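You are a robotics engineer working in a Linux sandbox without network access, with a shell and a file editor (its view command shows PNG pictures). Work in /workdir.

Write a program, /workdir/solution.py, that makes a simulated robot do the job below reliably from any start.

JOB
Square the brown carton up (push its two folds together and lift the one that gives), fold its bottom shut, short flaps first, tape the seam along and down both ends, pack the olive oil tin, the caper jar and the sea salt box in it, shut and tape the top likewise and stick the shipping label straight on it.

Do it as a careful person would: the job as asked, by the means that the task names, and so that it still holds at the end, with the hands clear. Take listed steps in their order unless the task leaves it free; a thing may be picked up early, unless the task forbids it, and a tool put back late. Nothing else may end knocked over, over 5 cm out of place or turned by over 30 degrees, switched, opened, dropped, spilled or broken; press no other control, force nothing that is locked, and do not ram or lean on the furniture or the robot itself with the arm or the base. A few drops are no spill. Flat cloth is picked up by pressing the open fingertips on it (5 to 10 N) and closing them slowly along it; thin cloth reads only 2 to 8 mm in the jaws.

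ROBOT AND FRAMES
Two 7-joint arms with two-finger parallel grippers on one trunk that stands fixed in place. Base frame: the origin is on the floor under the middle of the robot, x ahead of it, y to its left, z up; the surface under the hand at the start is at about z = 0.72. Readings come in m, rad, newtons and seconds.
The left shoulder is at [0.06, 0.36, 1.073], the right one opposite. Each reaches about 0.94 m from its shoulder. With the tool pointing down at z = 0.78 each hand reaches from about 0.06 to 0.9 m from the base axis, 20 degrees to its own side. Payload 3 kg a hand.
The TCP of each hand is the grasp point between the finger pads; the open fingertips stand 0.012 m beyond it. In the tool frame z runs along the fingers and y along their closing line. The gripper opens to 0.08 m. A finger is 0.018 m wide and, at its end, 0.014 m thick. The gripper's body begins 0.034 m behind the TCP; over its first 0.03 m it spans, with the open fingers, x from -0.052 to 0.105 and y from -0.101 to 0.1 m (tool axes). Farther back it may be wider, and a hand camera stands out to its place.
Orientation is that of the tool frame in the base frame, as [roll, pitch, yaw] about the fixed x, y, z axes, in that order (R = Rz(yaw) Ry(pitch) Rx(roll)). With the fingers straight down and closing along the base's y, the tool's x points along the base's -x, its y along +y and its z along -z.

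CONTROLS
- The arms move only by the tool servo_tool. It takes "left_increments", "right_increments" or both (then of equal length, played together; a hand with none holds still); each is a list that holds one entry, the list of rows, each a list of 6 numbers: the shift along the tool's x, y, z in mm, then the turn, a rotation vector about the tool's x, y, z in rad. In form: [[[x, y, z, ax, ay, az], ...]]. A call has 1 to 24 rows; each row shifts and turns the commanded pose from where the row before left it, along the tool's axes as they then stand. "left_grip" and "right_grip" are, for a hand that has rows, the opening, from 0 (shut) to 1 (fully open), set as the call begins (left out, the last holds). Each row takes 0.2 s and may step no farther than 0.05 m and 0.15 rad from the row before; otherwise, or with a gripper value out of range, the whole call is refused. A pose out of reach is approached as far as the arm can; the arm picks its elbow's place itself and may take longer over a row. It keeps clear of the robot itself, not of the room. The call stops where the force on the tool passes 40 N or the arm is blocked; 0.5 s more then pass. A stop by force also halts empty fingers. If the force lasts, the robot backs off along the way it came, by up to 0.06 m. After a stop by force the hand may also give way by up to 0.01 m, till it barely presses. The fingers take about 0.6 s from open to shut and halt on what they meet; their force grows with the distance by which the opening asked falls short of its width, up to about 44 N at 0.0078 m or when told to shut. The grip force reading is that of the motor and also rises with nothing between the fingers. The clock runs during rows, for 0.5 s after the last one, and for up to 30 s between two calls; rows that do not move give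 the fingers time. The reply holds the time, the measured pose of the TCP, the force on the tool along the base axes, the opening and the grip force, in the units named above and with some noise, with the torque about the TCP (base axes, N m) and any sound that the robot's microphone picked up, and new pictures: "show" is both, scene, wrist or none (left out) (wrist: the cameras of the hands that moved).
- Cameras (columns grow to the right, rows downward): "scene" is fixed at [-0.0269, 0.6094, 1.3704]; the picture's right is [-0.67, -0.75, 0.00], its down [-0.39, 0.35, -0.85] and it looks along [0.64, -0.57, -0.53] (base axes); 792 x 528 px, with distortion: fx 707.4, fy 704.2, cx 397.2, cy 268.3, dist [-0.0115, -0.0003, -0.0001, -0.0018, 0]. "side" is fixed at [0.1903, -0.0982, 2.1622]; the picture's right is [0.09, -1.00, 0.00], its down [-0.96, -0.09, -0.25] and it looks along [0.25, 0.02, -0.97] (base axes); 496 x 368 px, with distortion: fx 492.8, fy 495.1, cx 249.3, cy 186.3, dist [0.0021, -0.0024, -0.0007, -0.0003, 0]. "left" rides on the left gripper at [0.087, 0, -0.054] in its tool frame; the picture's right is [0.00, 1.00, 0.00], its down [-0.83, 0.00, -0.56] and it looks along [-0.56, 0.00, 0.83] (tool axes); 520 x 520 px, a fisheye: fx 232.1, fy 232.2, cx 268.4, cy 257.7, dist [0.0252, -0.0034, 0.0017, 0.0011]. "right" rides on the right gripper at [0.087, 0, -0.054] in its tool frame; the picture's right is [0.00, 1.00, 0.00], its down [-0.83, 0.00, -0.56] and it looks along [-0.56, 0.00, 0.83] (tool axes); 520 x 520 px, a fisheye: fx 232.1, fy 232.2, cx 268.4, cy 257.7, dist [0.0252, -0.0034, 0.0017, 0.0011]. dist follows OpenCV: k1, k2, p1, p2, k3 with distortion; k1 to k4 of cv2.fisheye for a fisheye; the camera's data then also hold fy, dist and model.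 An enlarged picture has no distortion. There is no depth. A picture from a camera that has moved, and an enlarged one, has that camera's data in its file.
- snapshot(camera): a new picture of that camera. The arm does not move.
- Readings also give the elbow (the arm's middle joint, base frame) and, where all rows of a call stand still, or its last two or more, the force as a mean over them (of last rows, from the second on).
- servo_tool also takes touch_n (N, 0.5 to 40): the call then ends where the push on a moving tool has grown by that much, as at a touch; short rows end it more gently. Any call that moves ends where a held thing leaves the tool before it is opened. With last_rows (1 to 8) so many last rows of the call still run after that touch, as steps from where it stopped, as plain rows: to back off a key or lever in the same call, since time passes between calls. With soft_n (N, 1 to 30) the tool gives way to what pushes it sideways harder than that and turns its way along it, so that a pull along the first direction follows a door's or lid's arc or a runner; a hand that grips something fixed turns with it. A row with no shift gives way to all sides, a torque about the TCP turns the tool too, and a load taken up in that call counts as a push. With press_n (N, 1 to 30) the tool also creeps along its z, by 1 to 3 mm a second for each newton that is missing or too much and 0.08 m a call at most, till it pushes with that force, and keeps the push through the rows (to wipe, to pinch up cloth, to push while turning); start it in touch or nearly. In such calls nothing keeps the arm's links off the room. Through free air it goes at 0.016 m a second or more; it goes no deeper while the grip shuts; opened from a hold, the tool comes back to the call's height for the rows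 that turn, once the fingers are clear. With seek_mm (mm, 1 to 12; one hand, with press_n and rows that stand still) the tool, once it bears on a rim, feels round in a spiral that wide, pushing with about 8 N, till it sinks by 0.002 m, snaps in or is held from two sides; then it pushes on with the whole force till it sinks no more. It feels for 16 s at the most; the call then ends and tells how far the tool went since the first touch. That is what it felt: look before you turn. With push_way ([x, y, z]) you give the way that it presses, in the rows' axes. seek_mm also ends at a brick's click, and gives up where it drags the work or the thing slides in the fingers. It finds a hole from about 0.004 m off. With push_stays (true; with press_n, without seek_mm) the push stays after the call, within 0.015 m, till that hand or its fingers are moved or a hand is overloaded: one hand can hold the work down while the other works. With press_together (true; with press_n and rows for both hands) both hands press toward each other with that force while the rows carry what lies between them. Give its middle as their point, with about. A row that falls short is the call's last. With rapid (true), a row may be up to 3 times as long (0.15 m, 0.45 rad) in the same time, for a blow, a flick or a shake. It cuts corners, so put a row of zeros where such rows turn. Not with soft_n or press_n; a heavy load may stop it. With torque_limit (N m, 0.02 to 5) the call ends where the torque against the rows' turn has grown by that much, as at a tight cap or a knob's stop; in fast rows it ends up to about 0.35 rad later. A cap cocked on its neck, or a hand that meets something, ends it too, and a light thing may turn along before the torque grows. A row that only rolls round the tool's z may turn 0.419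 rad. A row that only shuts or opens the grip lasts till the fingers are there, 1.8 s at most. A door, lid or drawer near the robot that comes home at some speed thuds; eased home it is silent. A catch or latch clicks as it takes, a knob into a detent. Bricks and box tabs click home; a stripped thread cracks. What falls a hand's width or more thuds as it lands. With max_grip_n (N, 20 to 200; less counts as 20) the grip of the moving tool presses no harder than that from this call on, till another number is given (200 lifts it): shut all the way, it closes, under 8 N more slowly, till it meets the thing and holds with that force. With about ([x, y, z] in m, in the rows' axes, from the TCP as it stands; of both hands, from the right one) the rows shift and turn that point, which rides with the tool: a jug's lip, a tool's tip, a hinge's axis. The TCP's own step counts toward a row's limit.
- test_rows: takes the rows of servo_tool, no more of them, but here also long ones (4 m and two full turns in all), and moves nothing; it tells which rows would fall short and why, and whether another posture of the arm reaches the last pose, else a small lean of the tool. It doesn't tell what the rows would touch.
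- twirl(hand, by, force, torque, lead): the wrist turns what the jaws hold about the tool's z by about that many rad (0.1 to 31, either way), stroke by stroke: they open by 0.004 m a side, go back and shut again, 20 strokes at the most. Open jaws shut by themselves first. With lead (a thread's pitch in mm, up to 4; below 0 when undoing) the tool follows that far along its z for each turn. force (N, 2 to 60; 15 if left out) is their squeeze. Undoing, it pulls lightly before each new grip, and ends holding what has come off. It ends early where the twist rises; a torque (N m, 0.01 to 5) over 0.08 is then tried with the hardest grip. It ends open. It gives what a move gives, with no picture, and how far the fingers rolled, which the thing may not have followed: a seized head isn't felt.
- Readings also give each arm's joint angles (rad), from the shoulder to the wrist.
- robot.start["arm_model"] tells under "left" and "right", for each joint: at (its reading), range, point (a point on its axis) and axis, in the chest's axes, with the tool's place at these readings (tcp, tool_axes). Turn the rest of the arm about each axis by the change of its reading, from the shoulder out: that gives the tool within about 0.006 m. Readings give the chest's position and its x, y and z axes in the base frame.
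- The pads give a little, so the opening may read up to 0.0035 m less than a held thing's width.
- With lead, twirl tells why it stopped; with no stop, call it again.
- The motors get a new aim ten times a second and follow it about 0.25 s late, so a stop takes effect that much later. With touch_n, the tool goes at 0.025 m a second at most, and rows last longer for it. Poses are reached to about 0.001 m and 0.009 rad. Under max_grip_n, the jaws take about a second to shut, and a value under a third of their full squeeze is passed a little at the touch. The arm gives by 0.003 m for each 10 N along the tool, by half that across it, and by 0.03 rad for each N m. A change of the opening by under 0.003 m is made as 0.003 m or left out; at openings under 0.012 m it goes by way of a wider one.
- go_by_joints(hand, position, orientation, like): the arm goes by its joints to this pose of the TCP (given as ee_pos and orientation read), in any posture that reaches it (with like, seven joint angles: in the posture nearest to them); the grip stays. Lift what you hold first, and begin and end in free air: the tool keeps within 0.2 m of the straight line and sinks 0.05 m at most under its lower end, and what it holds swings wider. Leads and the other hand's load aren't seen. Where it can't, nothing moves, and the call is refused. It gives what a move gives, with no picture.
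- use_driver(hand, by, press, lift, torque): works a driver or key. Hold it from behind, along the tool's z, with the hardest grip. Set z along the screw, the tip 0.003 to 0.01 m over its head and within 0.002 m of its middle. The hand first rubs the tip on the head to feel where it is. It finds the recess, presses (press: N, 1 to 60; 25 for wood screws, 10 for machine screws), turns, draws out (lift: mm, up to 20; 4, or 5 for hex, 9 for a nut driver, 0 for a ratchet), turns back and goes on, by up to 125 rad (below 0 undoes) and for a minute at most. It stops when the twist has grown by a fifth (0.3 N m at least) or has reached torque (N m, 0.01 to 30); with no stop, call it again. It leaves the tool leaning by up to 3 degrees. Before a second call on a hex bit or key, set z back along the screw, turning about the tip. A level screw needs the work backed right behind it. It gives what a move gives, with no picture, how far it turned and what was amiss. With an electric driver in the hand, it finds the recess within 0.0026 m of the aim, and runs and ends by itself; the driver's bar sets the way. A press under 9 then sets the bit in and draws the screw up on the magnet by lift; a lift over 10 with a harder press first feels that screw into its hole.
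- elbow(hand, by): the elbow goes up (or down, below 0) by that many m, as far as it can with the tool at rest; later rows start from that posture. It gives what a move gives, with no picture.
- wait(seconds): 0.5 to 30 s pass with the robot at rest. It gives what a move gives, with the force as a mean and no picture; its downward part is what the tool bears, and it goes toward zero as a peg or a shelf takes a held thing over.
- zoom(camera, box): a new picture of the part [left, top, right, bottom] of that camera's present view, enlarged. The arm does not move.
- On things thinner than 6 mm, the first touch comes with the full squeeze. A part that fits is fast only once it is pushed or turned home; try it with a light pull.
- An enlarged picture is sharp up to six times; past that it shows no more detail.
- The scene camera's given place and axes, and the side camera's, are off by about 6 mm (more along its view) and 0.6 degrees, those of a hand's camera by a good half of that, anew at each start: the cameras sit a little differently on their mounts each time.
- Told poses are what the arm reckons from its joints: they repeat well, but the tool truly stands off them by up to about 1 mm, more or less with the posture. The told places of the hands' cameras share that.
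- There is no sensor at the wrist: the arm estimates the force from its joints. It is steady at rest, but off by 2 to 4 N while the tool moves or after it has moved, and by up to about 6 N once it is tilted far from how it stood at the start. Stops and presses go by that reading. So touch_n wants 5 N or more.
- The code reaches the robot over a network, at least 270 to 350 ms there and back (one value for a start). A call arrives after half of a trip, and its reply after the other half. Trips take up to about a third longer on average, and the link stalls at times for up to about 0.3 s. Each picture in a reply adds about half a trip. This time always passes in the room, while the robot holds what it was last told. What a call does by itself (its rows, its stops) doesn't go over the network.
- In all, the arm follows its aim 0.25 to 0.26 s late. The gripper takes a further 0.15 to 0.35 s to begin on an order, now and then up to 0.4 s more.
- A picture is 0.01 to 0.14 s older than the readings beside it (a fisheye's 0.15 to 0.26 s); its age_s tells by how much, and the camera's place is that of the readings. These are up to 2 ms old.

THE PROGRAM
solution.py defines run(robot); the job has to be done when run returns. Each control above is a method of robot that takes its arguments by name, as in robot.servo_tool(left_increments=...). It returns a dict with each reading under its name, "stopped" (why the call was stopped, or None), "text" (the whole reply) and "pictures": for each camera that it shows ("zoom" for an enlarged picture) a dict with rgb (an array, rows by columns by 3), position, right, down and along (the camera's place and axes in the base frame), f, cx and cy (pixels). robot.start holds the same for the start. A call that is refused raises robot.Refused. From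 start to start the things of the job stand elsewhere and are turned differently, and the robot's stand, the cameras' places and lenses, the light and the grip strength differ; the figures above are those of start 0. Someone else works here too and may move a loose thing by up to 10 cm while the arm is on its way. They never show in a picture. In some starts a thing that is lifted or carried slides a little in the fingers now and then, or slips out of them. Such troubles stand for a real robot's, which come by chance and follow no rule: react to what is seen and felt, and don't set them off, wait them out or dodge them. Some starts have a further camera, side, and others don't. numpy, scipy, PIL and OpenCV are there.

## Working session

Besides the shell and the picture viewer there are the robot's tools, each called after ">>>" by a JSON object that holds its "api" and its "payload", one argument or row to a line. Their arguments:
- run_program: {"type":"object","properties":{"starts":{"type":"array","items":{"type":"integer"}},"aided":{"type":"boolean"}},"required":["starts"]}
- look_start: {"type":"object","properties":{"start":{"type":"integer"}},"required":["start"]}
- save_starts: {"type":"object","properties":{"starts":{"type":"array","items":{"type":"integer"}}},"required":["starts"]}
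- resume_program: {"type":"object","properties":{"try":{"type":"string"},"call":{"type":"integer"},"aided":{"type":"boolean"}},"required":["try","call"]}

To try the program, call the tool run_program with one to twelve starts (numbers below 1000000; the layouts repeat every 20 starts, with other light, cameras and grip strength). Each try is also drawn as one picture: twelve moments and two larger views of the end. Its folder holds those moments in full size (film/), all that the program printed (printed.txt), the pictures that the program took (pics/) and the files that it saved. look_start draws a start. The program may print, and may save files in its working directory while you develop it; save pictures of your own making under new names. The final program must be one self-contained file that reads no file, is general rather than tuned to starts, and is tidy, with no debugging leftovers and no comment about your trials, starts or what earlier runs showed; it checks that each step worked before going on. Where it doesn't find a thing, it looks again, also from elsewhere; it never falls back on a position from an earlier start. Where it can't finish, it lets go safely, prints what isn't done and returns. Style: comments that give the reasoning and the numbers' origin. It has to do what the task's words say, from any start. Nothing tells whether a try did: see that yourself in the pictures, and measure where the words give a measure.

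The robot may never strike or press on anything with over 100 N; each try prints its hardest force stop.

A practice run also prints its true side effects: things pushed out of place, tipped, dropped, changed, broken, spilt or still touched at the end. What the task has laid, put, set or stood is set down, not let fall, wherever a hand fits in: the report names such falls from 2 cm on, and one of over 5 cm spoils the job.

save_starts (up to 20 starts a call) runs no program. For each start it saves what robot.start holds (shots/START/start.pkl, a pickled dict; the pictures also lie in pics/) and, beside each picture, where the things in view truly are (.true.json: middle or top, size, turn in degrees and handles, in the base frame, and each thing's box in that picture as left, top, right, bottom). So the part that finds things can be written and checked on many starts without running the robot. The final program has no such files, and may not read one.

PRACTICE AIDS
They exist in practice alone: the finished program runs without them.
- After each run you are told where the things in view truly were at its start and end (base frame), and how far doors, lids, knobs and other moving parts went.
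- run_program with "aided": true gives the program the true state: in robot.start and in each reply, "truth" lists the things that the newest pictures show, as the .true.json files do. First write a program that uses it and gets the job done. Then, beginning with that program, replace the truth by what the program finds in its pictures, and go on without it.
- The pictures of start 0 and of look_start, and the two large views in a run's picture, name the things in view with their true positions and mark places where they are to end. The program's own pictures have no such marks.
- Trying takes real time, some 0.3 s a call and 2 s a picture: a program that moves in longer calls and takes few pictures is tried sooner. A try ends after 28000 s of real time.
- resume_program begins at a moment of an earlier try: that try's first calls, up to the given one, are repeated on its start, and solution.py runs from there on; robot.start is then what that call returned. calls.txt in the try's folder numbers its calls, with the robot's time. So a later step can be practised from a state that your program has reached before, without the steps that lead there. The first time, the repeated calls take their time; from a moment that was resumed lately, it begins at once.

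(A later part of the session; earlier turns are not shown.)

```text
truly, at the start (base frame, m): brown carton middle [0.484, -0.116, 0.722], turned -90.0 degrees; olive oil tin middle [0.385, 0.138, 0.74], turned -69.0 degrees; brown carton inside top [0.439, -0.116, 0.793], turned -90.0 degrees; caper jar middle [0.311, -0.001, 0.753], turned 151.0 degrees; sea salt box middle [0.618, 0.133, 0.74], turned 62.0 degrees; shipping label middle [0.669, -0.01, 0.795], turned -77.0 degrees; brown carton back top flap middle [0.571, -0.255, 0.731], turned to 0.0 degrees (shut 90.0, open 0.0); brown carton right top flap middle [0.567, -0.29, 0.724], turned to -0.0 degrees (shut 90.0, open 0.0); brown carton back wall middle [0.485, -0.255, 0.731], turned to 178.0 degrees (shut 90.0, open 0.0); brown carton right wall middle [0.485, -0.291, 0.724], turned to 2.0 degrees (shut 90.0, open 0.0); carton leaflet middle [0.76, -0.351, 0.853], turned -91.0 degrees; red tape gun middle [0.479, -0.462, 0.749], turned 11.0 degrees; yellow stopper middle [0.583, 0.265, 0.733], turned -90.0 degrees; oil cruet middle [0.583, 0.34, 0.767], turned -90.0 degrees; brown carton right bottom flap middle [0.402, -0.291, 0.724], turned to -0.0 degrees (shut 90.0, open 0.0); brown carton back bottom flap middle [0.398, -0.256, 0.731], turned to 0.0 degrees (shut 90.0, open 0.0)
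truly, at the end (base frame, m): brown carton middle [0.267, -0.284, 0.841], turned -175.0 degrees; olive oil tin middle [0.385, 0.138, 0.74], turned -69.0 degrees; brown carton inside top [0.273, -0.355, 0.886], turned -175.0 degrees; caper jar middle [0.311, -0.001, 0.753], turned 151.0 degrees; sea salt box middle [0.618, 0.133, 0.74], turned 62.0 degrees; shipping label middle [0.669, -0.01, 0.795], turned -77.0 degrees; brown carton front bottom flap middle [0.269, -0.312, 0.914], turned to 51.4 degrees (shut 90.0, open 0.0); brown carton back bottom flap middle [0.269, -0.399, 0.914], turned to 51.6 degrees (shut 90.0, open 0.0); brown carton right bottom flap middle [0.198, -0.363, 0.889], turned to 88.9 degrees (shut 90.0, open 0.0); brown carton left bottom flap middle [0.34, -0.348, 0.889], turned to 88.7 degrees (shut 90.0, open 0.0); brown carton back wall middle [0.272, -0.427, 0.841], turned to 92.8 degrees (shut 90.0, open 0.0); brown carton right wall middle [0.163, -0.364, 0.841], turned to 87.2 degrees (shut 90.0, open 0.0); brown carton left wall middle [0.376, -0.347, 0.841], turned to 87.2 degrees (shut 90.0, open 0.0); brown carton back top flap middle [0.272, -0.427, 0.755], turned to 1.0 degrees (shut 90.0, open 0.0); brown carton right top flap middle [0.164, -0.364, 0.759], turned to 1.5 degrees (shut 90.0, open 0.0); brown carton front top flap middle [0.267, -0.285, 0.755], turned to 1.5 degrees (shut 90.0, open 0.0)
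truly, parts that move: brown carton back top flap turns from 90 (shut) to 0 (open) degrees: 0 at the start, -2.2 to 2.7 on the way, 1 at the end; brown carton right top flap turns from 90 (shut) to 0 (open) degrees: -0 at the start, -0 to 3 on the way, 1.5 at the end; brown carton back wall turns from 90 (shut) to 0 (open) degrees: 178 at the start, 81.3 to 178 on the way, 92.8 at the end; brown carton right wall turns from 90 (shut) to 0 (open) degrees: 2 at the start, 2 to 98.8 on the way, 87.2 at the end; brown carton right bottom flap turns from 90 (shut) to 0 (open) degrees: -0 at the start, -0 to 149.9 on the way, 88.9 at the end; brown carton back bottom flap turns from 90 (shut) to 0 (open) degrees: 0 at the start, -1.3 to 90.3 on the way, 51.6 at the end; brown carton front top flap turns from 90 (shut) to 0 (open) degrees: 0 at the start, -3.3 to 4.8 on the way, 1.5 at the end; brown carton left top flap turns from 90 (shut) to 0 (open) degrees: 0 at the start, 0 to 0 on the way, 0 at the end

start 15: the program ran to its end; ended at 1314 s after 564 calls; force stops 0; side effects: none; picture: runs/076_start15/film.png
truly, at the start (base frame, m): brown carton middle [0.549, -0.057, 0.722], turned -105.0 degrees; olive oil tin middle [0.543, 0.179, 0.74], turned -160.0 degrees; brown carton inside top [0.506, -0.045, 0.793], turned -105.0 degrees; caper jar middle [0.679, 0.097, 0.753], turned 161.0 degrees; sea salt box middle [0.836, 0.061, 0.74], turned -172.0 degrees; shipping label middle [0.753, -0.163, 0.795], turned -70.0 degrees; black lid middle [0.478, 0.265, 0.732], turned -90.0 degrees; pepper pot middle [0.478, 0.34, 0.743], turned -90.0 degrees; brown carton back wall middle [0.511, -0.192, 0.731], turned to 178.0 degrees (shut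 90.0, open 0.0); green lid middle [0.563, 0.265, 0.732], turned -90.0 degrees; oregano pot middle [0.563, 0.34, 0.743], turned -90.0 degrees; brown carton back bottom flap middle [0.428, -0.169, 0.731], turned to 0.0 degrees (shut 90.0, open 0.0); brown carton right wall middle [0.502, -0.226, 0.724], turned to 2.0 degrees (shut 90.0, open 0.0); brown carton right bottom flap middle [0.422, -0.204, 0.724], turned to -0.0 degrees (shut 90.0, open 0.0); brown carton back top flap middle [0.594, -0.215, 0.731], turned to 0.0 degrees (shut 90.0, open 0.0); brown carton right top flap middle [0.581, -0.248, 0.724], turned to -0.0 degrees (shut 90.0, open 0.0)
truly, at the end (base frame, m): brown carton middle [0.378, -0.238, 0.772], turned 36.0 degrees; olive oil tin middle [0.436, -0.278, 0.746], turned -146.0 degrees; caper jar middle [0.363, -0.335, 0.76], turned 110.0 degrees; sea salt box middle [0.422, -0.287, 0.786], turned -145.0 degrees; shipping label middle [0.753, -0.163, 0.795], turned -70.0 degrees; brown carton front top flap middle [0.388, -0.253, 0.854], turned to 30.5 degrees (shut 90.0, open 0.0); brown carton back top flap middle [0.453, -0.338, 0.853], turned to 32.1 degrees (shut 90.0, open 0.0); brown carton left top flap middle [0.363, -0.338, 0.822], turned to 85.0 degrees (shut 90.0, open 0.0); brown carton right top flap middle [0.478, -0.254, 0.822], turned to 85.2 degrees (shut 90.0, open 0.0); brown carton left wall middle [0.335, -0.359, 0.772], turned to 89.4 degrees (shut 90.0, open 0.0); brown carton back wall middle [0.464, -0.354, 0.772], turned to 90.6 degrees (shut 90.0, open 0.0); brown carton right wall middle [0.507, -0.233, 0.772], turned to 89.4 degrees (shut 90.0, open 0.0); brown carton left bottom flap middle [0.363, -0.338,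 0.725], turned to 89.7 degrees (shut 90.0, open 0.0); brown carton front bottom flap middle [0.399, -0.267, 0.722], turned to 90.0 degrees (shut 90.0, open 0.0); brown carton back bottom flap middle [0.443, -0.325, 0.722], turned to 90.0 degrees (shut 90.0, open 0.0); brown carton right bottom flap middle [0.478, -0.254, 0.725], turned to 89.7 degrees (shut 90.0, open 0.0)
truly, parts that move: brown carton back wall turns from 90 (shut) to 0 (open) degrees: 178 at the start, 81.8 to 178 on the way, 90.6 at the end; brown carton back bottom flap turns from 90 (shut) to 0 (open) degrees: 0 at the start, -1.3 to 90.3 on the way, 90 at the end; brown carton right wall turns from 90 (shut) to 0 (open) degrees: 2 at the start, 2 to 98.3 on the way, 89.4 at the end; brown carton right bottom flap turns from 90 (shut) to 0 (open) degrees: -0 at the start, -0 to 139.4 on the way, 89.7 at the end; brown carton back top flap turns from 90 (shut) to 0 (open) degrees: 0 at the start, -137.7 to 90.4 on the way, 32.1 at the end; brown carton right top flap turns from 90 (shut) to 0 (open) degrees: -0 at the start, -3.9 to 93.3 on the way, 85.2 at the end; brown carton left bottom flap turns from 90 (shut) to 0 (open) degrees: 0 at the start, 0 to 145.6 on the way, 89.7 at the end; brown carton front bottom flap turns from 90 (shut) to 0 (open) degrees: 0 at the start, -0.2 to 90.3 on the way, 90 at the end

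start 16: the program ran to its end; ended at 739 s after 315 calls; force stops 3, the hardest at 50 N; side effects: none; picture: runs/076_start16/film.png
truly, at the start (base frame, m): brown carton middle [0.446, -0.229, 0.722], turned -87.0 degrees; olive oil tin middle [0.398, -0.017, 0.74], turned -57.0 degrees; brown carton inside top [0.402, -0.232, 0.793], turned -87.0 degrees; caper jar middle [0.521, -0.054, 0.753], turned -48.0 degrees; sea salt box middle [0.545, 0.041, 0.74], turned 94.0 degrees; shipping label middle [0.666, -0.083, 0.795], turned -110.0 degrees; green lid middle [0.463, 0.165, 0.732], turned -90.0 degrees; blue lid middle [0.548, 0.165, 0.732], turned -90.0 degrees; brown carton back bottom flap middle [0.368, -0.374, 0.731], turned to 0.0 degrees (shut 90.0, open 0.0); brown carton back wall middle [0.455, -0.369, 0.731], turned to 178.0 degrees (shut 90.0, open 0.0); black lid middle [0.378, 0.165, 0.732], turned -90.0 degrees; brown carton right bottom flap middle [0.374, -0.409, 0.724], turned to -0.0 degrees (shut 90.0, open 0.0); oregano pot middle [0.463, 0.24, 0.743], turned -90.0 degrees; brown carton right wall middle [0.457, -0.404, 0.724], turned to 2.0 degrees (shut 90.0, open 0.0); brown carton front bottom flap middle [0.36, -0.234, 0.722], turned to 0.0 degrees (shut 90.0, open 0.0); salt pot middle [0.548, 0.24, 0.743], turned -90.0 degrees
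truly, at the end (base frame, m): brown carton middle [0.363, -0.198, 0.841], turned -161.0 degrees; olive oil tin middle [0.398, -0.017, 0.74], turned -57.0 degrees; brown carton inside top [0.386, -0.266, 0.886], turned -161.0 degrees; caper jar middle [0.659, 0.057, 0.753], turned -48.0 degrees; sea salt box middle [0.545, 0.041, 0.74], turned 94.0 degrees; shipping label middle [0.666, -0.083, 0.795], turned -110.0 degrees; brown carton front bottom flap middle [0.375, -0.232, 0.892], turned to 90.3 degrees (shut 90.0, open 0.0); brown carton left bottom flap middle [0.45, -0.243, 0.888], turned to 90.0 degrees (shut 90.0, open 0.0); brown carton right bottom flap middle [0.316, -0.291, 0.888], turned to 90.0 degrees (shut 90.0, open 0.0); brown carton back bottom flap middle [0.392, -0.302, 0.892], turned to 90.3 degrees (shut 90.0, open 0.0); brown carton left wall middle [0.484, -0.233, 0.841], turned to 87.2 degrees (shut 90.0, open 0.0); brown carton right wall middle [0.282, -0.301, 0.841], turned to 87.2 degrees (shut 90.0, open 0.0); brown carton back wall middle [0.403, -0.336, 0.841], turned to 92.8 degrees (shut 90.0, open 0.0); brown carton front top flap middle [0.363, -0.198, 0.755], turned to -0.0 degrees (shut 90.0, open 0.0); red tape gun middle [0.549, -0.607, 0.749], turned 21.0 degrees; brown carton right top flap middle [0.282, -0.301, 0.759], turned to 0.0 degrees (shut 90.0, open 0.0)
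truly, parts that move: brown carton back bottom flap turns from 90 (shut) to 0 (open) degrees: 0 at the start, -1.4 to 90.3 on the way, 90.3 at the end; brown carton back wall turns from 90 (shut) to 0 (open) degrees: 178 at the start, 80.9 to 178 on the way, 92.8 at the end; brown carton right bottom flap turns from 90 (shut) to 0 (open) degrees: -0 at the start, -0 to 146.5 on the way, 90 at the end; brown carton right wall turns from 90 (shut) to 0 (open) degrees: 2 at the start, 2 to 99.1 on the way, 87.2 at the end; brown carton front bottom flap turns from 90 (shut) to 0 (open) degrees: 0 at the start, -0.4 to 90.4 on the way, 90.3 at the end; brown carton back top flap turns from 90 (shut) to 0 (open) degrees: 0 at the start, -2.2 to 1.9 on the way, 1.8 at the end; brown carton right top flap turns from 90 (shut) to 0 (open) degrees: -0 at the start, -0 to -0 on the way, 0 at the end; brown carton front top flap turns from 90 (shut) to 0 (open) degrees: 0 at the start, -3.3 to 4.3 on the way, -0 at the end

start 17: the program ran to its end; ended at 1029 s after 426 calls; force stops 1, the hardest at 45 N; side effects: order is still touched; order left is still touched; picture: runs/076_start17/film.png
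truly, at the start (base frame, m): brown carton middle [0.487, -0.196, 0.722], turned -123.0 degrees; olive oil tin middle [0.383, 0.035, 0.74], turned -125.0 degrees; brown carton inside top [0.45, -0.172, 0.793], turned -123.0 degrees; caper jar middle [0.539, -0.012, 0.753], turned 19.0 degrees; sea salt box middle [0.648, 0.044, 0.74], turned -102.0 degrees; shipping label middle [0.743, -0.061, 0.795], turned -85.0 degrees; yellow stopper middle [0.633, 0.215, 0.733], turned -90.0 degrees; brown carton back top flap middle [0.483, -0.36, 0.731], turned to 0.0 degrees (shut 90.0, open 0.0); oil cruet middle [0.633, 0.29, 0.767], turned -90.0 degrees; red tape gun middle [0.483, -0.507, 0.749], turned 10.0 degrees; brown carton right top flap middle [0.461, -0.387, 0.724], turned to -0.0 degrees (shut 90.0, open 0.0); brown carton back wall middle [0.411, -0.313, 0.731], turned to 178.0 degrees (shut 90.0, open 0.0); blue lid middle [0.548, 0.215, 0.732], turned -90.0 degrees; brown carton right wall middle [0.392, -0.343, 0.724], turned to 2.0 degrees (shut 90.0, open 0.0); label feeder middle [0.769, -0.059, 0.757], turned -85.0 degrees; salt pot middle [0.548, 0.29, 0.743], turned -90.0 degrees
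truly, at the end (base frame, m): brown carton middle [0.253, -0.281, 0.764], turned 33.0 degrees; olive oil tin middle [0.31, -0.332, 0.75], turned 32.0 degrees; brown carton inside top [0.3, -0.342, 0.728], turned 33.0 degrees; caper jar middle [0.229, -0.386, 0.746], turned -28.0 degrees; sea salt box middle [0.287, -0.343, 0.786], turned 31.0 degrees; shipping label middle [0.743, -0.061, 0.795], turned -85.0 degrees; brown carton right top flap middle [0.339, -0.304, 0.835], turned to 82.4 degrees (shut 90.0, open 0.0); brown carton right wall middle [0.379, -0.285, 0.791], turned to 89.9 degrees (shut 90.0, open 0.0); brown carton front top flap middle [0.243, -0.293, 0.847], turned to 23.2 degrees (shut 90.0, open 0.0); brown carton back top flap middle [0.303, -0.391, 0.86], turned to 23.3 degrees (shut 90.0, open 0.0); red tape gun middle [0.497, -0.503, 0.749], turned 10.0 degrees; brown carton right bottom flap middle [0.359, -0.304, 0.739], turned to 89.7 degrees (shut 90.0, open 0.0); carton leaflet middle [0.851, -0.386, 0.853], turned -99.0 degrees; brown carton back wall middle [0.328, -0.403, 0.78], turned to 90.1 degrees (shut 90.0, open 0.0); brown carton left top flap middle [0.22, -0.38, 0.809], turned to 82.4 degrees (shut 90.0, open 0.0)
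truly, parts that move: brown carton back top flap turns from 90 (shut) to 0 (open) degrees: 0 at the start, -138.5 to 90.2 on the way, 23.3 at the end; brown carton right top flap turns from 90 (shut) to 0 (open) degrees: -0 at the start, -3.8 to 94.1 on the way, 82.4 at the end; brown carton back wall turns from 90 (shut) to 0 (open) degrees: 178 at the start, 81.6 to 178 on the way, 90.1 at the end; brown carton right wall turns from 90 (shut) to 0 (open) degrees: 2 at the start, 2 to 98.4 on the way, 89.9 at the end; brown carton front top flap turns from 90 (shut) to 0 (open) degrees: 0 at the start, -144 to 90.2 on the way, 23.2 at the end; brown carton left top flap turns from 90 (shut) to 0 (open) degrees: 0 at the start, -3 to 108.7 on the way, 82.4 at the end; brown carton left wall turns from 90 (shut) to 0 (open) degrees: 2 at the start, 2 to 98.4 on the way, 89.8 at the end; brown carton back bottom flap turns from 90 (shut) to 0 (open) degrees: 0 at the start, -1.3 to 90.3 on the way, 90 at the end

start 18: the program ran to its end; ended at 1439 s after 594 calls; force stops 1, the hardest at 40 N; side effects: none; picture: runs/076_start18/film.png
truly, at the start (base frame, m): brown carton middle [0.416, -0.123, 0.722], turned -92.0 degrees; olive oil tin middle [0.368, 0.081, 0.74], turned 61.0 degrees; brown carton inside top [0.372, -0.121, 0.793], turned -92.0 degrees; caper jar middle [0.513, 0.087, 0.753], turned 38.0 degrees; sea salt box middle [0.616, 0.091, 0.74], turned -162.0 degrees; shipping label middle [0.647, -0.029, 0.795], turned -95.0 degrees; carton leaflet middle [0.792, -0.326, 0.853], turned -91.0 degrees; brown carton back top flap middle [0.498, -0.265, 0.731], turned to 0.0 degrees (shut 90.0, open 0.0); yellow stopper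 middle [0.583, 0.265, 0.733], turned -90.0 degrees; blue lid middle [0.498, 0.265, 0.732], turned -90.0 degrees; brown carton right top flap middle [0.492, -0.3, 0.724], turned to -0.0 degrees (shut 90.0, open 0.0); oil cruet middle [0.583, 0.34, 0.767], turned -90.0 degrees; salt pot middle [0.498, 0.34, 0.743], turned -90.0 degrees; brown carton front top flap middle [0.503, -0.126, 0.722], turned to 0.0 degrees (shut 90.0, open 0.0); green lid middle [0.413, 0.265, 0.732], turned -90.0 degrees; label feeder middle [0.673, -0.032, 0.757], turned -95.0 degrees
truly, at the end (base frame, m): brown carton middle [0.348, -0.205, 0.772], turned 11.0 degrees; olive oil tin middle [0.384, -0.268, 0.746], turned -168.0 degrees; brown carton inside top [0.362, -0.275, 0.728], turned 11.0 degrees; caper jar middle [0.284, -0.285, 0.76], turned -2.0 degrees; sea salt box middle [0.35, -0.287, 0.785], turned 0.0 degrees; shipping label middle [0.647, -0.029, 0.795], turned -95.0 degrees; brown carton front top flap middle [0.355, -0.24, 0.823], turned to 90.3 degrees (shut 90.0, open 0.0); brown carton left top flap middle [0.293, -0.289, 0.819], turned to 90.0 degrees (shut 90.0, open 0.0); brown carton right top flap middle [0.433, -0.261, 0.819], turned to 90.0 degrees (shut 90.0, open 0.0); brown carton back top flap middle [0.37, -0.31, 0.823], turned to 90.3 degrees (shut 90.0, open 0.0); brown carton left wall middle [0.258, -0.296, 0.772], turned to 89.6 degrees (shut 90.0, open 0.0); brown carton right wall middle [0.468, -0.255, 0.772], turned to 89.6 degrees (shut 90.0, open 0.0); brown carton back wall middle [0.377, -0.346, 0.772], turned to 90.4 degrees (shut 90.0, open 0.0); brown carton front bottom flap middle [0.355, -0.24, 0.722], turned to 90.0 degrees (shut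 90.0, open 0.0); brown carton left bottom flap middle [0.293, -0.289, 0.725], turned to 89.7 degrees (shut 90.0, open 0.0); brown carton back bottom flap middle [0.37, -0.31, 0.722], turned to 90.0 degrees (shut 90.0, open 0.0)
truly, parts that move: brown carton back top flap turns from 90 (shut) to 0 (open) degrees: 0 at the start, -137.6 to 90.4 on the way, 90.3 at the end; brown carton right top flap turns from 90 (shut) to 0 (open) degrees: -0 at the start, -3.9 to 129.1 on the way, 90 at the end; brown carton front top flap turns from 90 (shut) to 0 (open) degrees: 0 at the start, -144.3 to 90.4 on the way, 90.3 at the end; brown carton back wall turns from 90 (shut) to 0 (open) degrees: 178 at the start, 81.2 to 178 on the way, 90.4 at the end; brown carton right wall turns from 90 (shut) to 0 (open) degrees: 2 at the start, 2 to 98.8 on the way, 89.6 at the end; brown carton back bottom flap turns from 90 (shut) to 0 (open) degrees: 0 at the start, -1.3 to 90.3 on the way, 90 at the end; brown carton right bottom flap turns from 90 (shut) to 0 (open) degrees: -0 at the start, -0 to 138.9 on the way, 89.7 at the end; brown carton left top flap turns from 90 (shut) to 0 (open) degrees: 0 at the start, -3.2 to 108.3 on the way, 90 at the end

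start 19: the program ran to its end; ended at 474 s after 210 calls; force stops 0; side effects: none; picture: runs/076_start19/film.png
truly, at the start (base frame, m): brown carton middle [0.547, -0.127, 0.722], turned -88.0 degrees; olive oil tin middle [0.511, 0.083, 0.74], turned -105.0 degrees; brown carton inside top [0.502, -0.128, 0.793], turned -88.0 degrees; caper jar middle [0.617, 0.115, 0.753], turned -128.0 degrees; sea salt box middle [0.771, 0.122, 0.74], turned 164.0 degrees; shipping label middle [0.763, -0.112, 0.795], turned -107.0 degrees; brown carton back bottom flap middle [0.464, -0.269, 0.731], turned to 0.0 degrees (shut 90.0, open 0.0); brown carton back wall middle [0.551, -0.267, 0.731], turned to 178.0 degrees (shut 90.0, open 0.0); brown carton right wall middle [0.552, -0.302, 0.724], turned to 2.0 degrees (shut 90.0, open 0.0); brown carton back top flap middle [0.637, -0.265, 0.731], turned to 0.0 degrees (shut 90.0, open 0.0); brown carton front bottom flap middle [0.461, -0.129, 0.722], turned to 0.0 degrees (shut 90.0, open 0.0); brown carton left bottom flap middle [0.464, -0.094, 0.728], turned to 0.0 degrees (shut 90.0, open 0.0); brown carton left wall middle [0.546, -0.092, 0.728], turned to 2.0 degrees (shut 90.0, open 0.0); brown carton front top flap middle [0.633, -0.125, 0.722], turned to 0.0 degrees (shut 90.0, open 0.0); red tape gun middle [0.594, -0.463, 0.749], turned 8.0 degrees; brown carton left top flap middle [0.628, -0.09, 0.728], turned to 0.0 degrees (shut 90.0, open 0.0)
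truly, at the end (base frame, m): brown carton middle [0.34, -0.341, 0.145], turned 89.0 degrees; olive oil tin middle [0.423, 0.156, 0.74], turned -151.0 degrees; brown carton inside top [0.296, -0.341, 0.074], turned 89.0 degrees; caper jar middle [0.617, 0.115, 0.753], turned -128.0 degrees; sea salt box middle [0.771, 0.122, 0.74], turned 164.0 degrees; shipping label middle [0.763, -0.112, 0.795], turned -107.0 degrees; red tape gun middle [0.599, -0.461, 0.749], turned 8.0 degrees; label feeder middle [0.788, -0.119, 0.757], turned -107.0 degrees
truly, parts that move: brown carton back bottom flap turns from 90 (shut) to 0 (open) degrees: 0 at the start, -1.3 to 90.2 on the way, 47.5 at the end; brown carton back wall turns from 90 (shut) to 0 (open) degrees: 178 at the start, 81.3 to 178 on the way, 92.8 at the end; brown carton right wall turns from 90 (shut) to 0 (open) degrees: 2 at the start, 2 to 98.7 on the way, 88.3 at the end; brown carton back top flap turns from 90 (shut) to 0 (open) degrees: 0 at the start, -1.9 to 1.7 on the way, 1 at the end; brown carton front bottom flap turns from 90 (shut) to 0 (open) degrees: 0 at the start, -0.3 to 88.4 on the way, 76.4 at the end; brown carton left bottom flap turns from 90 (shut) to 0 (open) degrees: 0 at the start, 0 to 143 on the way, 89.3 at the end; brown carton left wall turns from 90 (shut) to 0 (open) degrees: 2 at the start, 2 to 98.7 on the way, 87.2 at the end; brown carton front top flap turns from 90 (shut) to 0 (open) degrees: 0 at the start, -0.3 to 9.8 on the way, -0.3 at the end
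```

```bash
cd /workdir; for s in 2 4 10 11 12 14 19; do dev/G 76 $s | grep -v 'gun lifted\|gun after\|moved [a-z]* [a-z]* \|stops so far: [0-9], the hardest at [0-9]* N$' | cut -c1-200 | head -12; done
```

```text
== 076_start2
[1] #8
  #44 FORCE left (1,28,5)
[4] #86
moving it to where it is taped: the carton seems to have been moved
  TROUBLE1 #89 shift_to_station:1854 hover:1538 check_carton:2244 check_carton:1534
[5] #113
shutting and taping the bottom: the carton is not as expected
  TROUBLE2 #178 shut_and_tape:2057 see_carton:1503
shutting and taping the bottom: the carton is nowhere to be seen
  TROUBLE3 #191 find_carton:1520
FAILED #216 Trouble('shutting and taping the bottom failed 4 times')
== 076_start4
[5] #98
  #125 servo the right forearm leant on something, up to 42 N | hardest press of base, trunk or arm so far: 42 N | stops so far: 1 | stopped in row 2 (right hand): the arm was blocked (forearm on some
shutting and taping the bottom: stopped in row 2 (right hand): the arm was blocked (forearm on something outside); the commanded pose is now the measured one
  TROUBLE1 #125 shut_and_tape:2051 take_gun:1968 move:354
  #129 servo the right forearm leant on something, up to 12 N | hardest press of base, trunk or arm so far: 42 N | stops so far: 1
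  #130 servo hardest press of base, trunk or arm so far: 42 N | stops so far: 1
  #133 go_by hardest press of base, trunk or arm so far: 42 N | stops so far: 1
  #167 servo hardest press of base, trunk or arm so far: 42 N | stops so far: 1 | stopped in row 5 (right hand): the held thing left the tool; the commanded pose is now the measured one
shutting and taping the bottom: stopped in row 5 (right hand): the held thing left the tool; the commanded pose is now the measured one
  #225 servo right hand out of reach, approached as far as the arm can: row 13 (row 13: the arm would meet the robot's body; short by 0.004 m and 0.017 rad) | the right upper arm leant on something, u
  #225 FORCE right (35,-10,1)
== 076_start10
[1] #8
  #69 FORCE left (4,27,2)
[5] #126
  tape (1.000,0.062,0.064) v188l
[9] #244
  REFUSED go_by_joints was refused: it found no way there; nothing moved
  #246 servo left hand out of reach, approached as far as the arm can: row 14 (row 14: joint 2, 4 at its end (1 is at the shoulder); short by 0.018 m and 0.035 rad)
[10] #267
[11] #290
[14] #345
  #408 servo stops so far: 1, the hardest at 94 N | stopped in row 9 (right hand): the force on the tool passed its limit at 94 N (the readings are from after the stop); the commanded pose is now the 
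== 076_start11
[1] #8
  #44 FORCE left (2,29,6)
  #44 FORCE right (-5,-27,-0)
[5] #98
shutting and taping the bottom: the carton is not as expected
  TROUBLE1 #163 shut_and_tape:2057 see_carton:1503
shutting and taping the bottom: the tape did not come off the roll
  TROUBLE2 #213 shut_and_tape:2052 roll_tape:2260 roll_tape:2021
  #299 servo right hand out of reach, approached as far as the arm can: row 1 (row 1: joint 4 at its end (1 is at the shoulder); short by 0.004 m and 0.017 rad)
shutting and taping the bottom: a pose was out of reach
  TROUBLE4 #299 shut_and_tape:2045 fold_long:1929 both:369 move:354
== 076_start12
[1] #8
  #52 FORCE left (0,33,7)
  #52 FORCE right (-6,-28,10)
[5] #107
shutting and taping the bottom: the carton is not as expected
  TROUBLE1 #172 shut_and_tape:2057 see_carton:1503
  #187 servo left hand out of reach, approached as far as the arm can: row 1 (row 1: the arm would meet the other arm; short by 0.004 m and 0.035 rad)
shutting and taping the bottom: a pose was out of reach
  TROUBLE2 #187 shut_and_tape:2045 fold_long:1919 hover:1537 go:365 move:354
FAILED #219 Trouble('shutting and taping the bottom failed 4 times')
run:2281 do:1421
== 076_start14
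[1] #8
  #44 FORCE left (2,26,5)
  #44 FORCE right (-2,-27,2)
[5] #98
shutting and taping the bottom: the carton is not as expected
  TROUBLE1 #160 shut_and_tape:2057 see_carton:1503
  REFUSED go_by_joints was refused: it found no way there; nothing moved
  #184 servo left hand out of reach, approached as far as the arm can: row 23 (row 23: the arm would meet the other arm; short by 0.004 m and 0.122 rad)
shutting and taping the bottom: a pose was out of reach
  TROUBLE2 #184 shut_and_tape:2045 fold_long:1937 go:365 move:354
  REFUSED go_by_joints was refused: it found no way there; nothing moved
== 076_start19
[1] #8
  #50 FORCE left (0,26,6)
  #50 FORCE right (-4,-28,1)
[5] #104
  #157 servo heard: thud
shutting and taping the bottom: the carton is not as expected
  TROUBLE1 #169 shut_and_tape:2057 see_carton:1503
shutting and taping the bottom: the carton is nowhere to be seen
  TROUBLE2 #182 find_carton:1520
FAILED #207 Trouble('shutting and taping the bottom failed 4 times')
run:2281 do:1421
```

```bash
cd /workdir/dev; ls; wc -l src/*.py; diff -r src_bak4 src
```

```text
B
G
L
M
Q
_r.py
aik.py
c1.py
c2.py
col.py
e1.py
e10.py
e11.py
e12.py
e13.py
e14.py
e15.py
e16.py
e17.py
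e18.py
e19.py
e2.py
e20.py
e21.py
e22.py
e23.py
e24.py
e25.py
e26.py
e27.py
e28.py
e29.py
e3.py
e30.py
e31.py
e32.py
e33.py
e34.py
e35.py
e36.py
e37.py
e38.py
e39.py
e4.py
e40.py
e41.py
e42.py
e43.py
e44.py
e45.py
e46.py
e47.py
e48.py
e5.py
e6.py
e7.py
e8.py
e9.py
hovers.pkl
k1.py
k2.py
k3.py
k4.py
k5.py
k6.py
k7.py
kin.py
lib0.py
lib1.py
lib2.py
lib3.py
lib4.py
mk.sh
ortho.py
p1.py
p2.py
p3.py
p4.py
p5.py
p6.py
p7.py
p8.py
rooms.pkl
s1.py
s2.py
s3.py
s4.py
s5.py
s6.py
s7.py
s8.py
s9.py
src
src_bak1
src_bak2
src_bak3
src_bak4
sub.py
t1.py
t10.py
t11.py
t12.py
t13.py
t14.py
t2.py
t20.py
t21.py
t22.py
t23.py
t3.py
t4.py
t5.py
t6.py
t7.py
t8.py
t9.py
tab.py
v1.py
v2.py
v3.py
x1.py
x_tin.py
   214 src/a_base.py
   180 src/b_arms.py
   377 src/c_vision.py
   239 src/d_poses.py
   372 src/e_room.py
   764 src/f_job.py
   141 src/z_debug.py
  2287 total
diff -r src_bak4/c_vision.py src/c_vision.py
305c305
<     if agree < 0.3 or Place(*numbers).apart(place) > 0.012:
---
>     if agree < 0.2 or Place(*numbers).apart(place) > 0.012:
diff -r src_bak4/d_poses.py src/d_poses.py
144c144
<     return touching(box.axes @ rot(Z, -48) @ rot(Y, -42) @ frame(-Z, X), box.at(-0.04, 0, BOARD + z), Z, OPEN)
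---
>     return touching(box.axes @ rot(Z, -58) @ rot(Y, -40) @ frame(-Z, X), box.at(-0.043, 0, BOARD + z), Z, OPEN)
diff -r src_bak4/e_room.py src/e_room.py
148c148
<     return [gun_at(box, *spot) for spot in ((END + r + 0.012, -0.04, -25), (END + 0.03, 0.02, -25), (END, r, -25),
---
>     return [gun_at(box, *spot) for spot in ((END + r + 0.012, -0.04, -25), (END + r + 0.012, 0.02, -18), (END, r, -25),
300,308c300,309
< # How each good is taken and laid in. The hand's body is wider than the carton, so
< # the fingertips stop 0.06 m over its floor. The tin is therefore held at one end,
< # picked with a lean and laid in without, so that its far end touches down first.
< # The jar stands at the near end, where the hand has to lean away from the short
< # flap, and the salt box lies on the tin.
< Packing = collections.namedtuple('Packing', 'behind depth pick_lean put_lean x z force')
< PACKING = {TIN: Packing(0.048, 0.015, -14, 0, -0.008, TABLE + 0.062, 30),
<            JAR: Packing(0, 0.015, 16, 16, -0.069, TABLE + 0.069, 25),
<            SALT: Packing(0.012, 0.017, 0, 0, -0.002, TABLE + 0.072, 20)}
---
> # How each good is taken and laid in. The hand's body is wider than the carton, so the
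> # fingertips stop 0.06 m over its floor, and the camera keeps them in its near half.
> # The tin is held off its middle, no farther than a 21 N grip bears, picked with a
> # lean and laid in without, so that its far end touches down first. The jar comes
> # down along the near wall, past the tin, with the hand leaning away from the short
> # flap. The salt box lies on the tin. way: x, height and lean of the fingertips.
> Packing = collections.namedtuple('Packing', 'behind depth lean force way')
> PACKING = {TIN: Packing(0.036, 0.015, -15, 36, ((-0.018, 0.12, 0), (-0.018, 0.082, 0), (-0.005, 0.068, 0), (-0.005, 0.062, 0))),
>            JAR: Packing(0, 0.015, 16, 25, ((-0.053, 0.16, 26), (-0.069, 0.13, 26), (-0.073, 0.09, 22), (-0.072, 0.069, 16))),
>            SALT: Packing(0.012, 0.017, 0, 20, ((-0.005, 0.125, 0), (-0.005, 0.072, 0)))}
314a316
>     A tin whose spout will point at the jar has to lie 6 mm farther from it.
316c318
<     behind = PACKING[name].behind if packing else 0
---
>     behind = PACKING[name].behind + 0.006 * (name == TIN and turn == 180) if packing else 0
321,322c323,325
<     """The cost and the points of the left hand's coming down to this pose."""
<     if not (within_reach(LEFT, pose) and within_reach(LEFT, raised(pose, 0.1))):
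---
>     """The cost and the points of the left hand's coming down to this pose; its elbow folds no more at a stretch of 0.2 m."""
>     fold = min(stretch(LEFT, raised(pose, up)) for up in (0, 0.05, 0.1, 0.15, 0.2))
>     if fold < 0.205 or not (within_reach(LEFT, pose) and within_reach(LEFT, raised(pose, 0.1))):
324c327,328
<     return abs(yaw_of(LEFT, pose[1]) + 110) / 150, lambda: hand_dots([pose, raised(pose, 0.03), raised(pose, 0.06)], 0.074)
---
>     return (abs(yaw_of(LEFT, pose[1]) + 110) / 150 + max(0.24 - fold, 0) / 0.02,
>             lambda: hand_dots([pose, raised(pose, 0.03), raised(pose, 0.06)], 0.074))
330c334
<                                   [PACKING[name].pick_lean] if packing else (0, 15, -15, 28, -28),
---
>                                   [PACKING[name].lean] if packing else (0, 15, -15, 28, -28),
diff -r src_bak4/f_job.py src/f_job.py
20c20
<         self.room = self.posture = self.box = self.shape = None
---
>         self.room = self.posture = self.box = self.shape = self.last_views = None
77c77
<         """Pictures of a point from the left and from the right."""
---
>         """Pictures of a point from the left and from the right; the hand that is over it makes way first."""
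79c79
<         for hand in hands:
---
>         for hand in sorted(hands, key=lambda hand: math.dist(self.arms.aim[hand][0][:2], point[:2])):
122a123
>         self.last_views = views
230c231
<         self.put_back = lambda: self.put(name, good_grip(name, place, *grip[:2], 0, packing), 1.0)
---
>         self.put_back = lambda: self.put_on_table(name, good_grip(name, place, *grip[:2], 0, packing), CARRY)
241,242c242,246
<     def put(self, name, pose, height, way=Z):
<         """Carry a good over at that height and set it down along way; if it has slid in the fingers, it touches early."""
---
>     def put(self, name, way, height, early):
>         """Carry a good over at that height and set it down along way.
> 
>         If it has slid in the fingers it touches before the way's end, but by no more than early.
>         """
244d247
<         above = moved(pose, way * 0.05)
247c250,253
<         arms.go(left=raised(above, height - above[0][2]), step=0.03, turn=0.1)
---
>         arms.go(left=raised(way[0], height - way[0][0][2]), step=0.03, turn=0.1)
>         self.check_held(name)
>         arms.move(left=way[0], step=0.015, touch_n=12)
>         arms.move(left=way[1:], step=CREEP, turn=0.03, touch_n=10)
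249,251c255,258
<         arms.move(left=above, step=0.015)
<         arms.move(left=pose, step=CREEP, touch_n=10)
<         pose, self.put_back = arms.aim[LEFT], None
---
>         if arms.pose(LEFT)[0][2] > way[-1][0][2] + early:
>             arms.move(left=way[0], step=0.01)
>             raise Trouble(f'the {name} met something on its way down')
>         self.put_back = None
253c260
<         arms.move(left=moved(pose, way * 0.04), step=0.01)
---
>         arms.move(left=way[0], step=0.01)
255a263,265
>     def put_on_table(self, name, pose, height, early=math.inf):
>         self.put(name, [raised(pose, 0.05), raised(pose, 0.001)], height, early)
> 
264c274
<             self.put(name, raised(good_grip(name, spot, *grip[:2], 0, False), 0.001), TABLE + 0.2)
---
>             self.put_on_table(name, good_grip(name, spot, *grip[:2], 0, False), TABLE + 0.2, 0.016)
269,270c279,281
<         room, packing = self.room, PACKING[name]
<         if name in room.goods:
---
>         room = self.room
>         # On a second try it may be in the carton already.
>         if not lies_in(name, self.box, self.last_views):
282,289c293,299
<             # A tin that goes in spout first is longer by the spout on that side.
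<             x = packing.x - 0.012 * (name == TIN and plan.choice[0] == 0)
<             pose = top_grip(self.box.shifted(x, 0), packing.z, packing.put_lean)
<             self.put(name, pose, CARRY, -pose[1][:, 2])
<         was = room.goods.pop(name, None)
<         if not lies_in(name, self.box, self.see_carton()):
<             room.goods[name] = was or self.box
<             raise Trouble(f'the {name} is not in the carton')
---
>             box = self.box
>             self.put(name, [top_grip(box.shifted(x, 0), TABLE + z, lean) for x, z, lean in PACKING[name].way], CARRY, 0.014)
>             # A wall may hide it, but it was held down to the floor, so it is in there unless the carton was elsewhere.
>             views = self.see_carton()
>             if self.box.apart(box) > 0.02 and not lies_in(name, self.box, views):
>                 raise Trouble(f'the {name} is not in the carton')
>         del room.goods[name]
617c627
<         arms.go(right=[moved(gun(0.06, 0.11, -10), -box.y * 0.1), gun(END + 0.02, 0.08, -15), gun(END + 0.03, 0.02, -25)],
---
>         arms.go(right=[moved(gun(0.06, 0.11, -10), -box.y * 0.1), gun(END + 0.01, 0.07, -12), gun(END + r + 0.012, 0.02, -18)],
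diff -r src_bak4/z_debug.py src/z_debug.py
127a128
>         if 9<=first<=11: job.see_carton()
132c133
<             pickle.dump(dict(k=k,n=D.n,aim=job.arms.aim,job=enc({a:v for a,v in vars(job).items() if a not in('arms','clouds')})),open(f'state{k}.pkl','wb'))
---
>             pickle.dump(dict(k=k,n=D.n,aim=job.arms.aim,job=enc({a:v for a,v in vars(job).items() if a not in('arms','clouds','last_views')})),open(f'state{k}.pkl','wb'))
```

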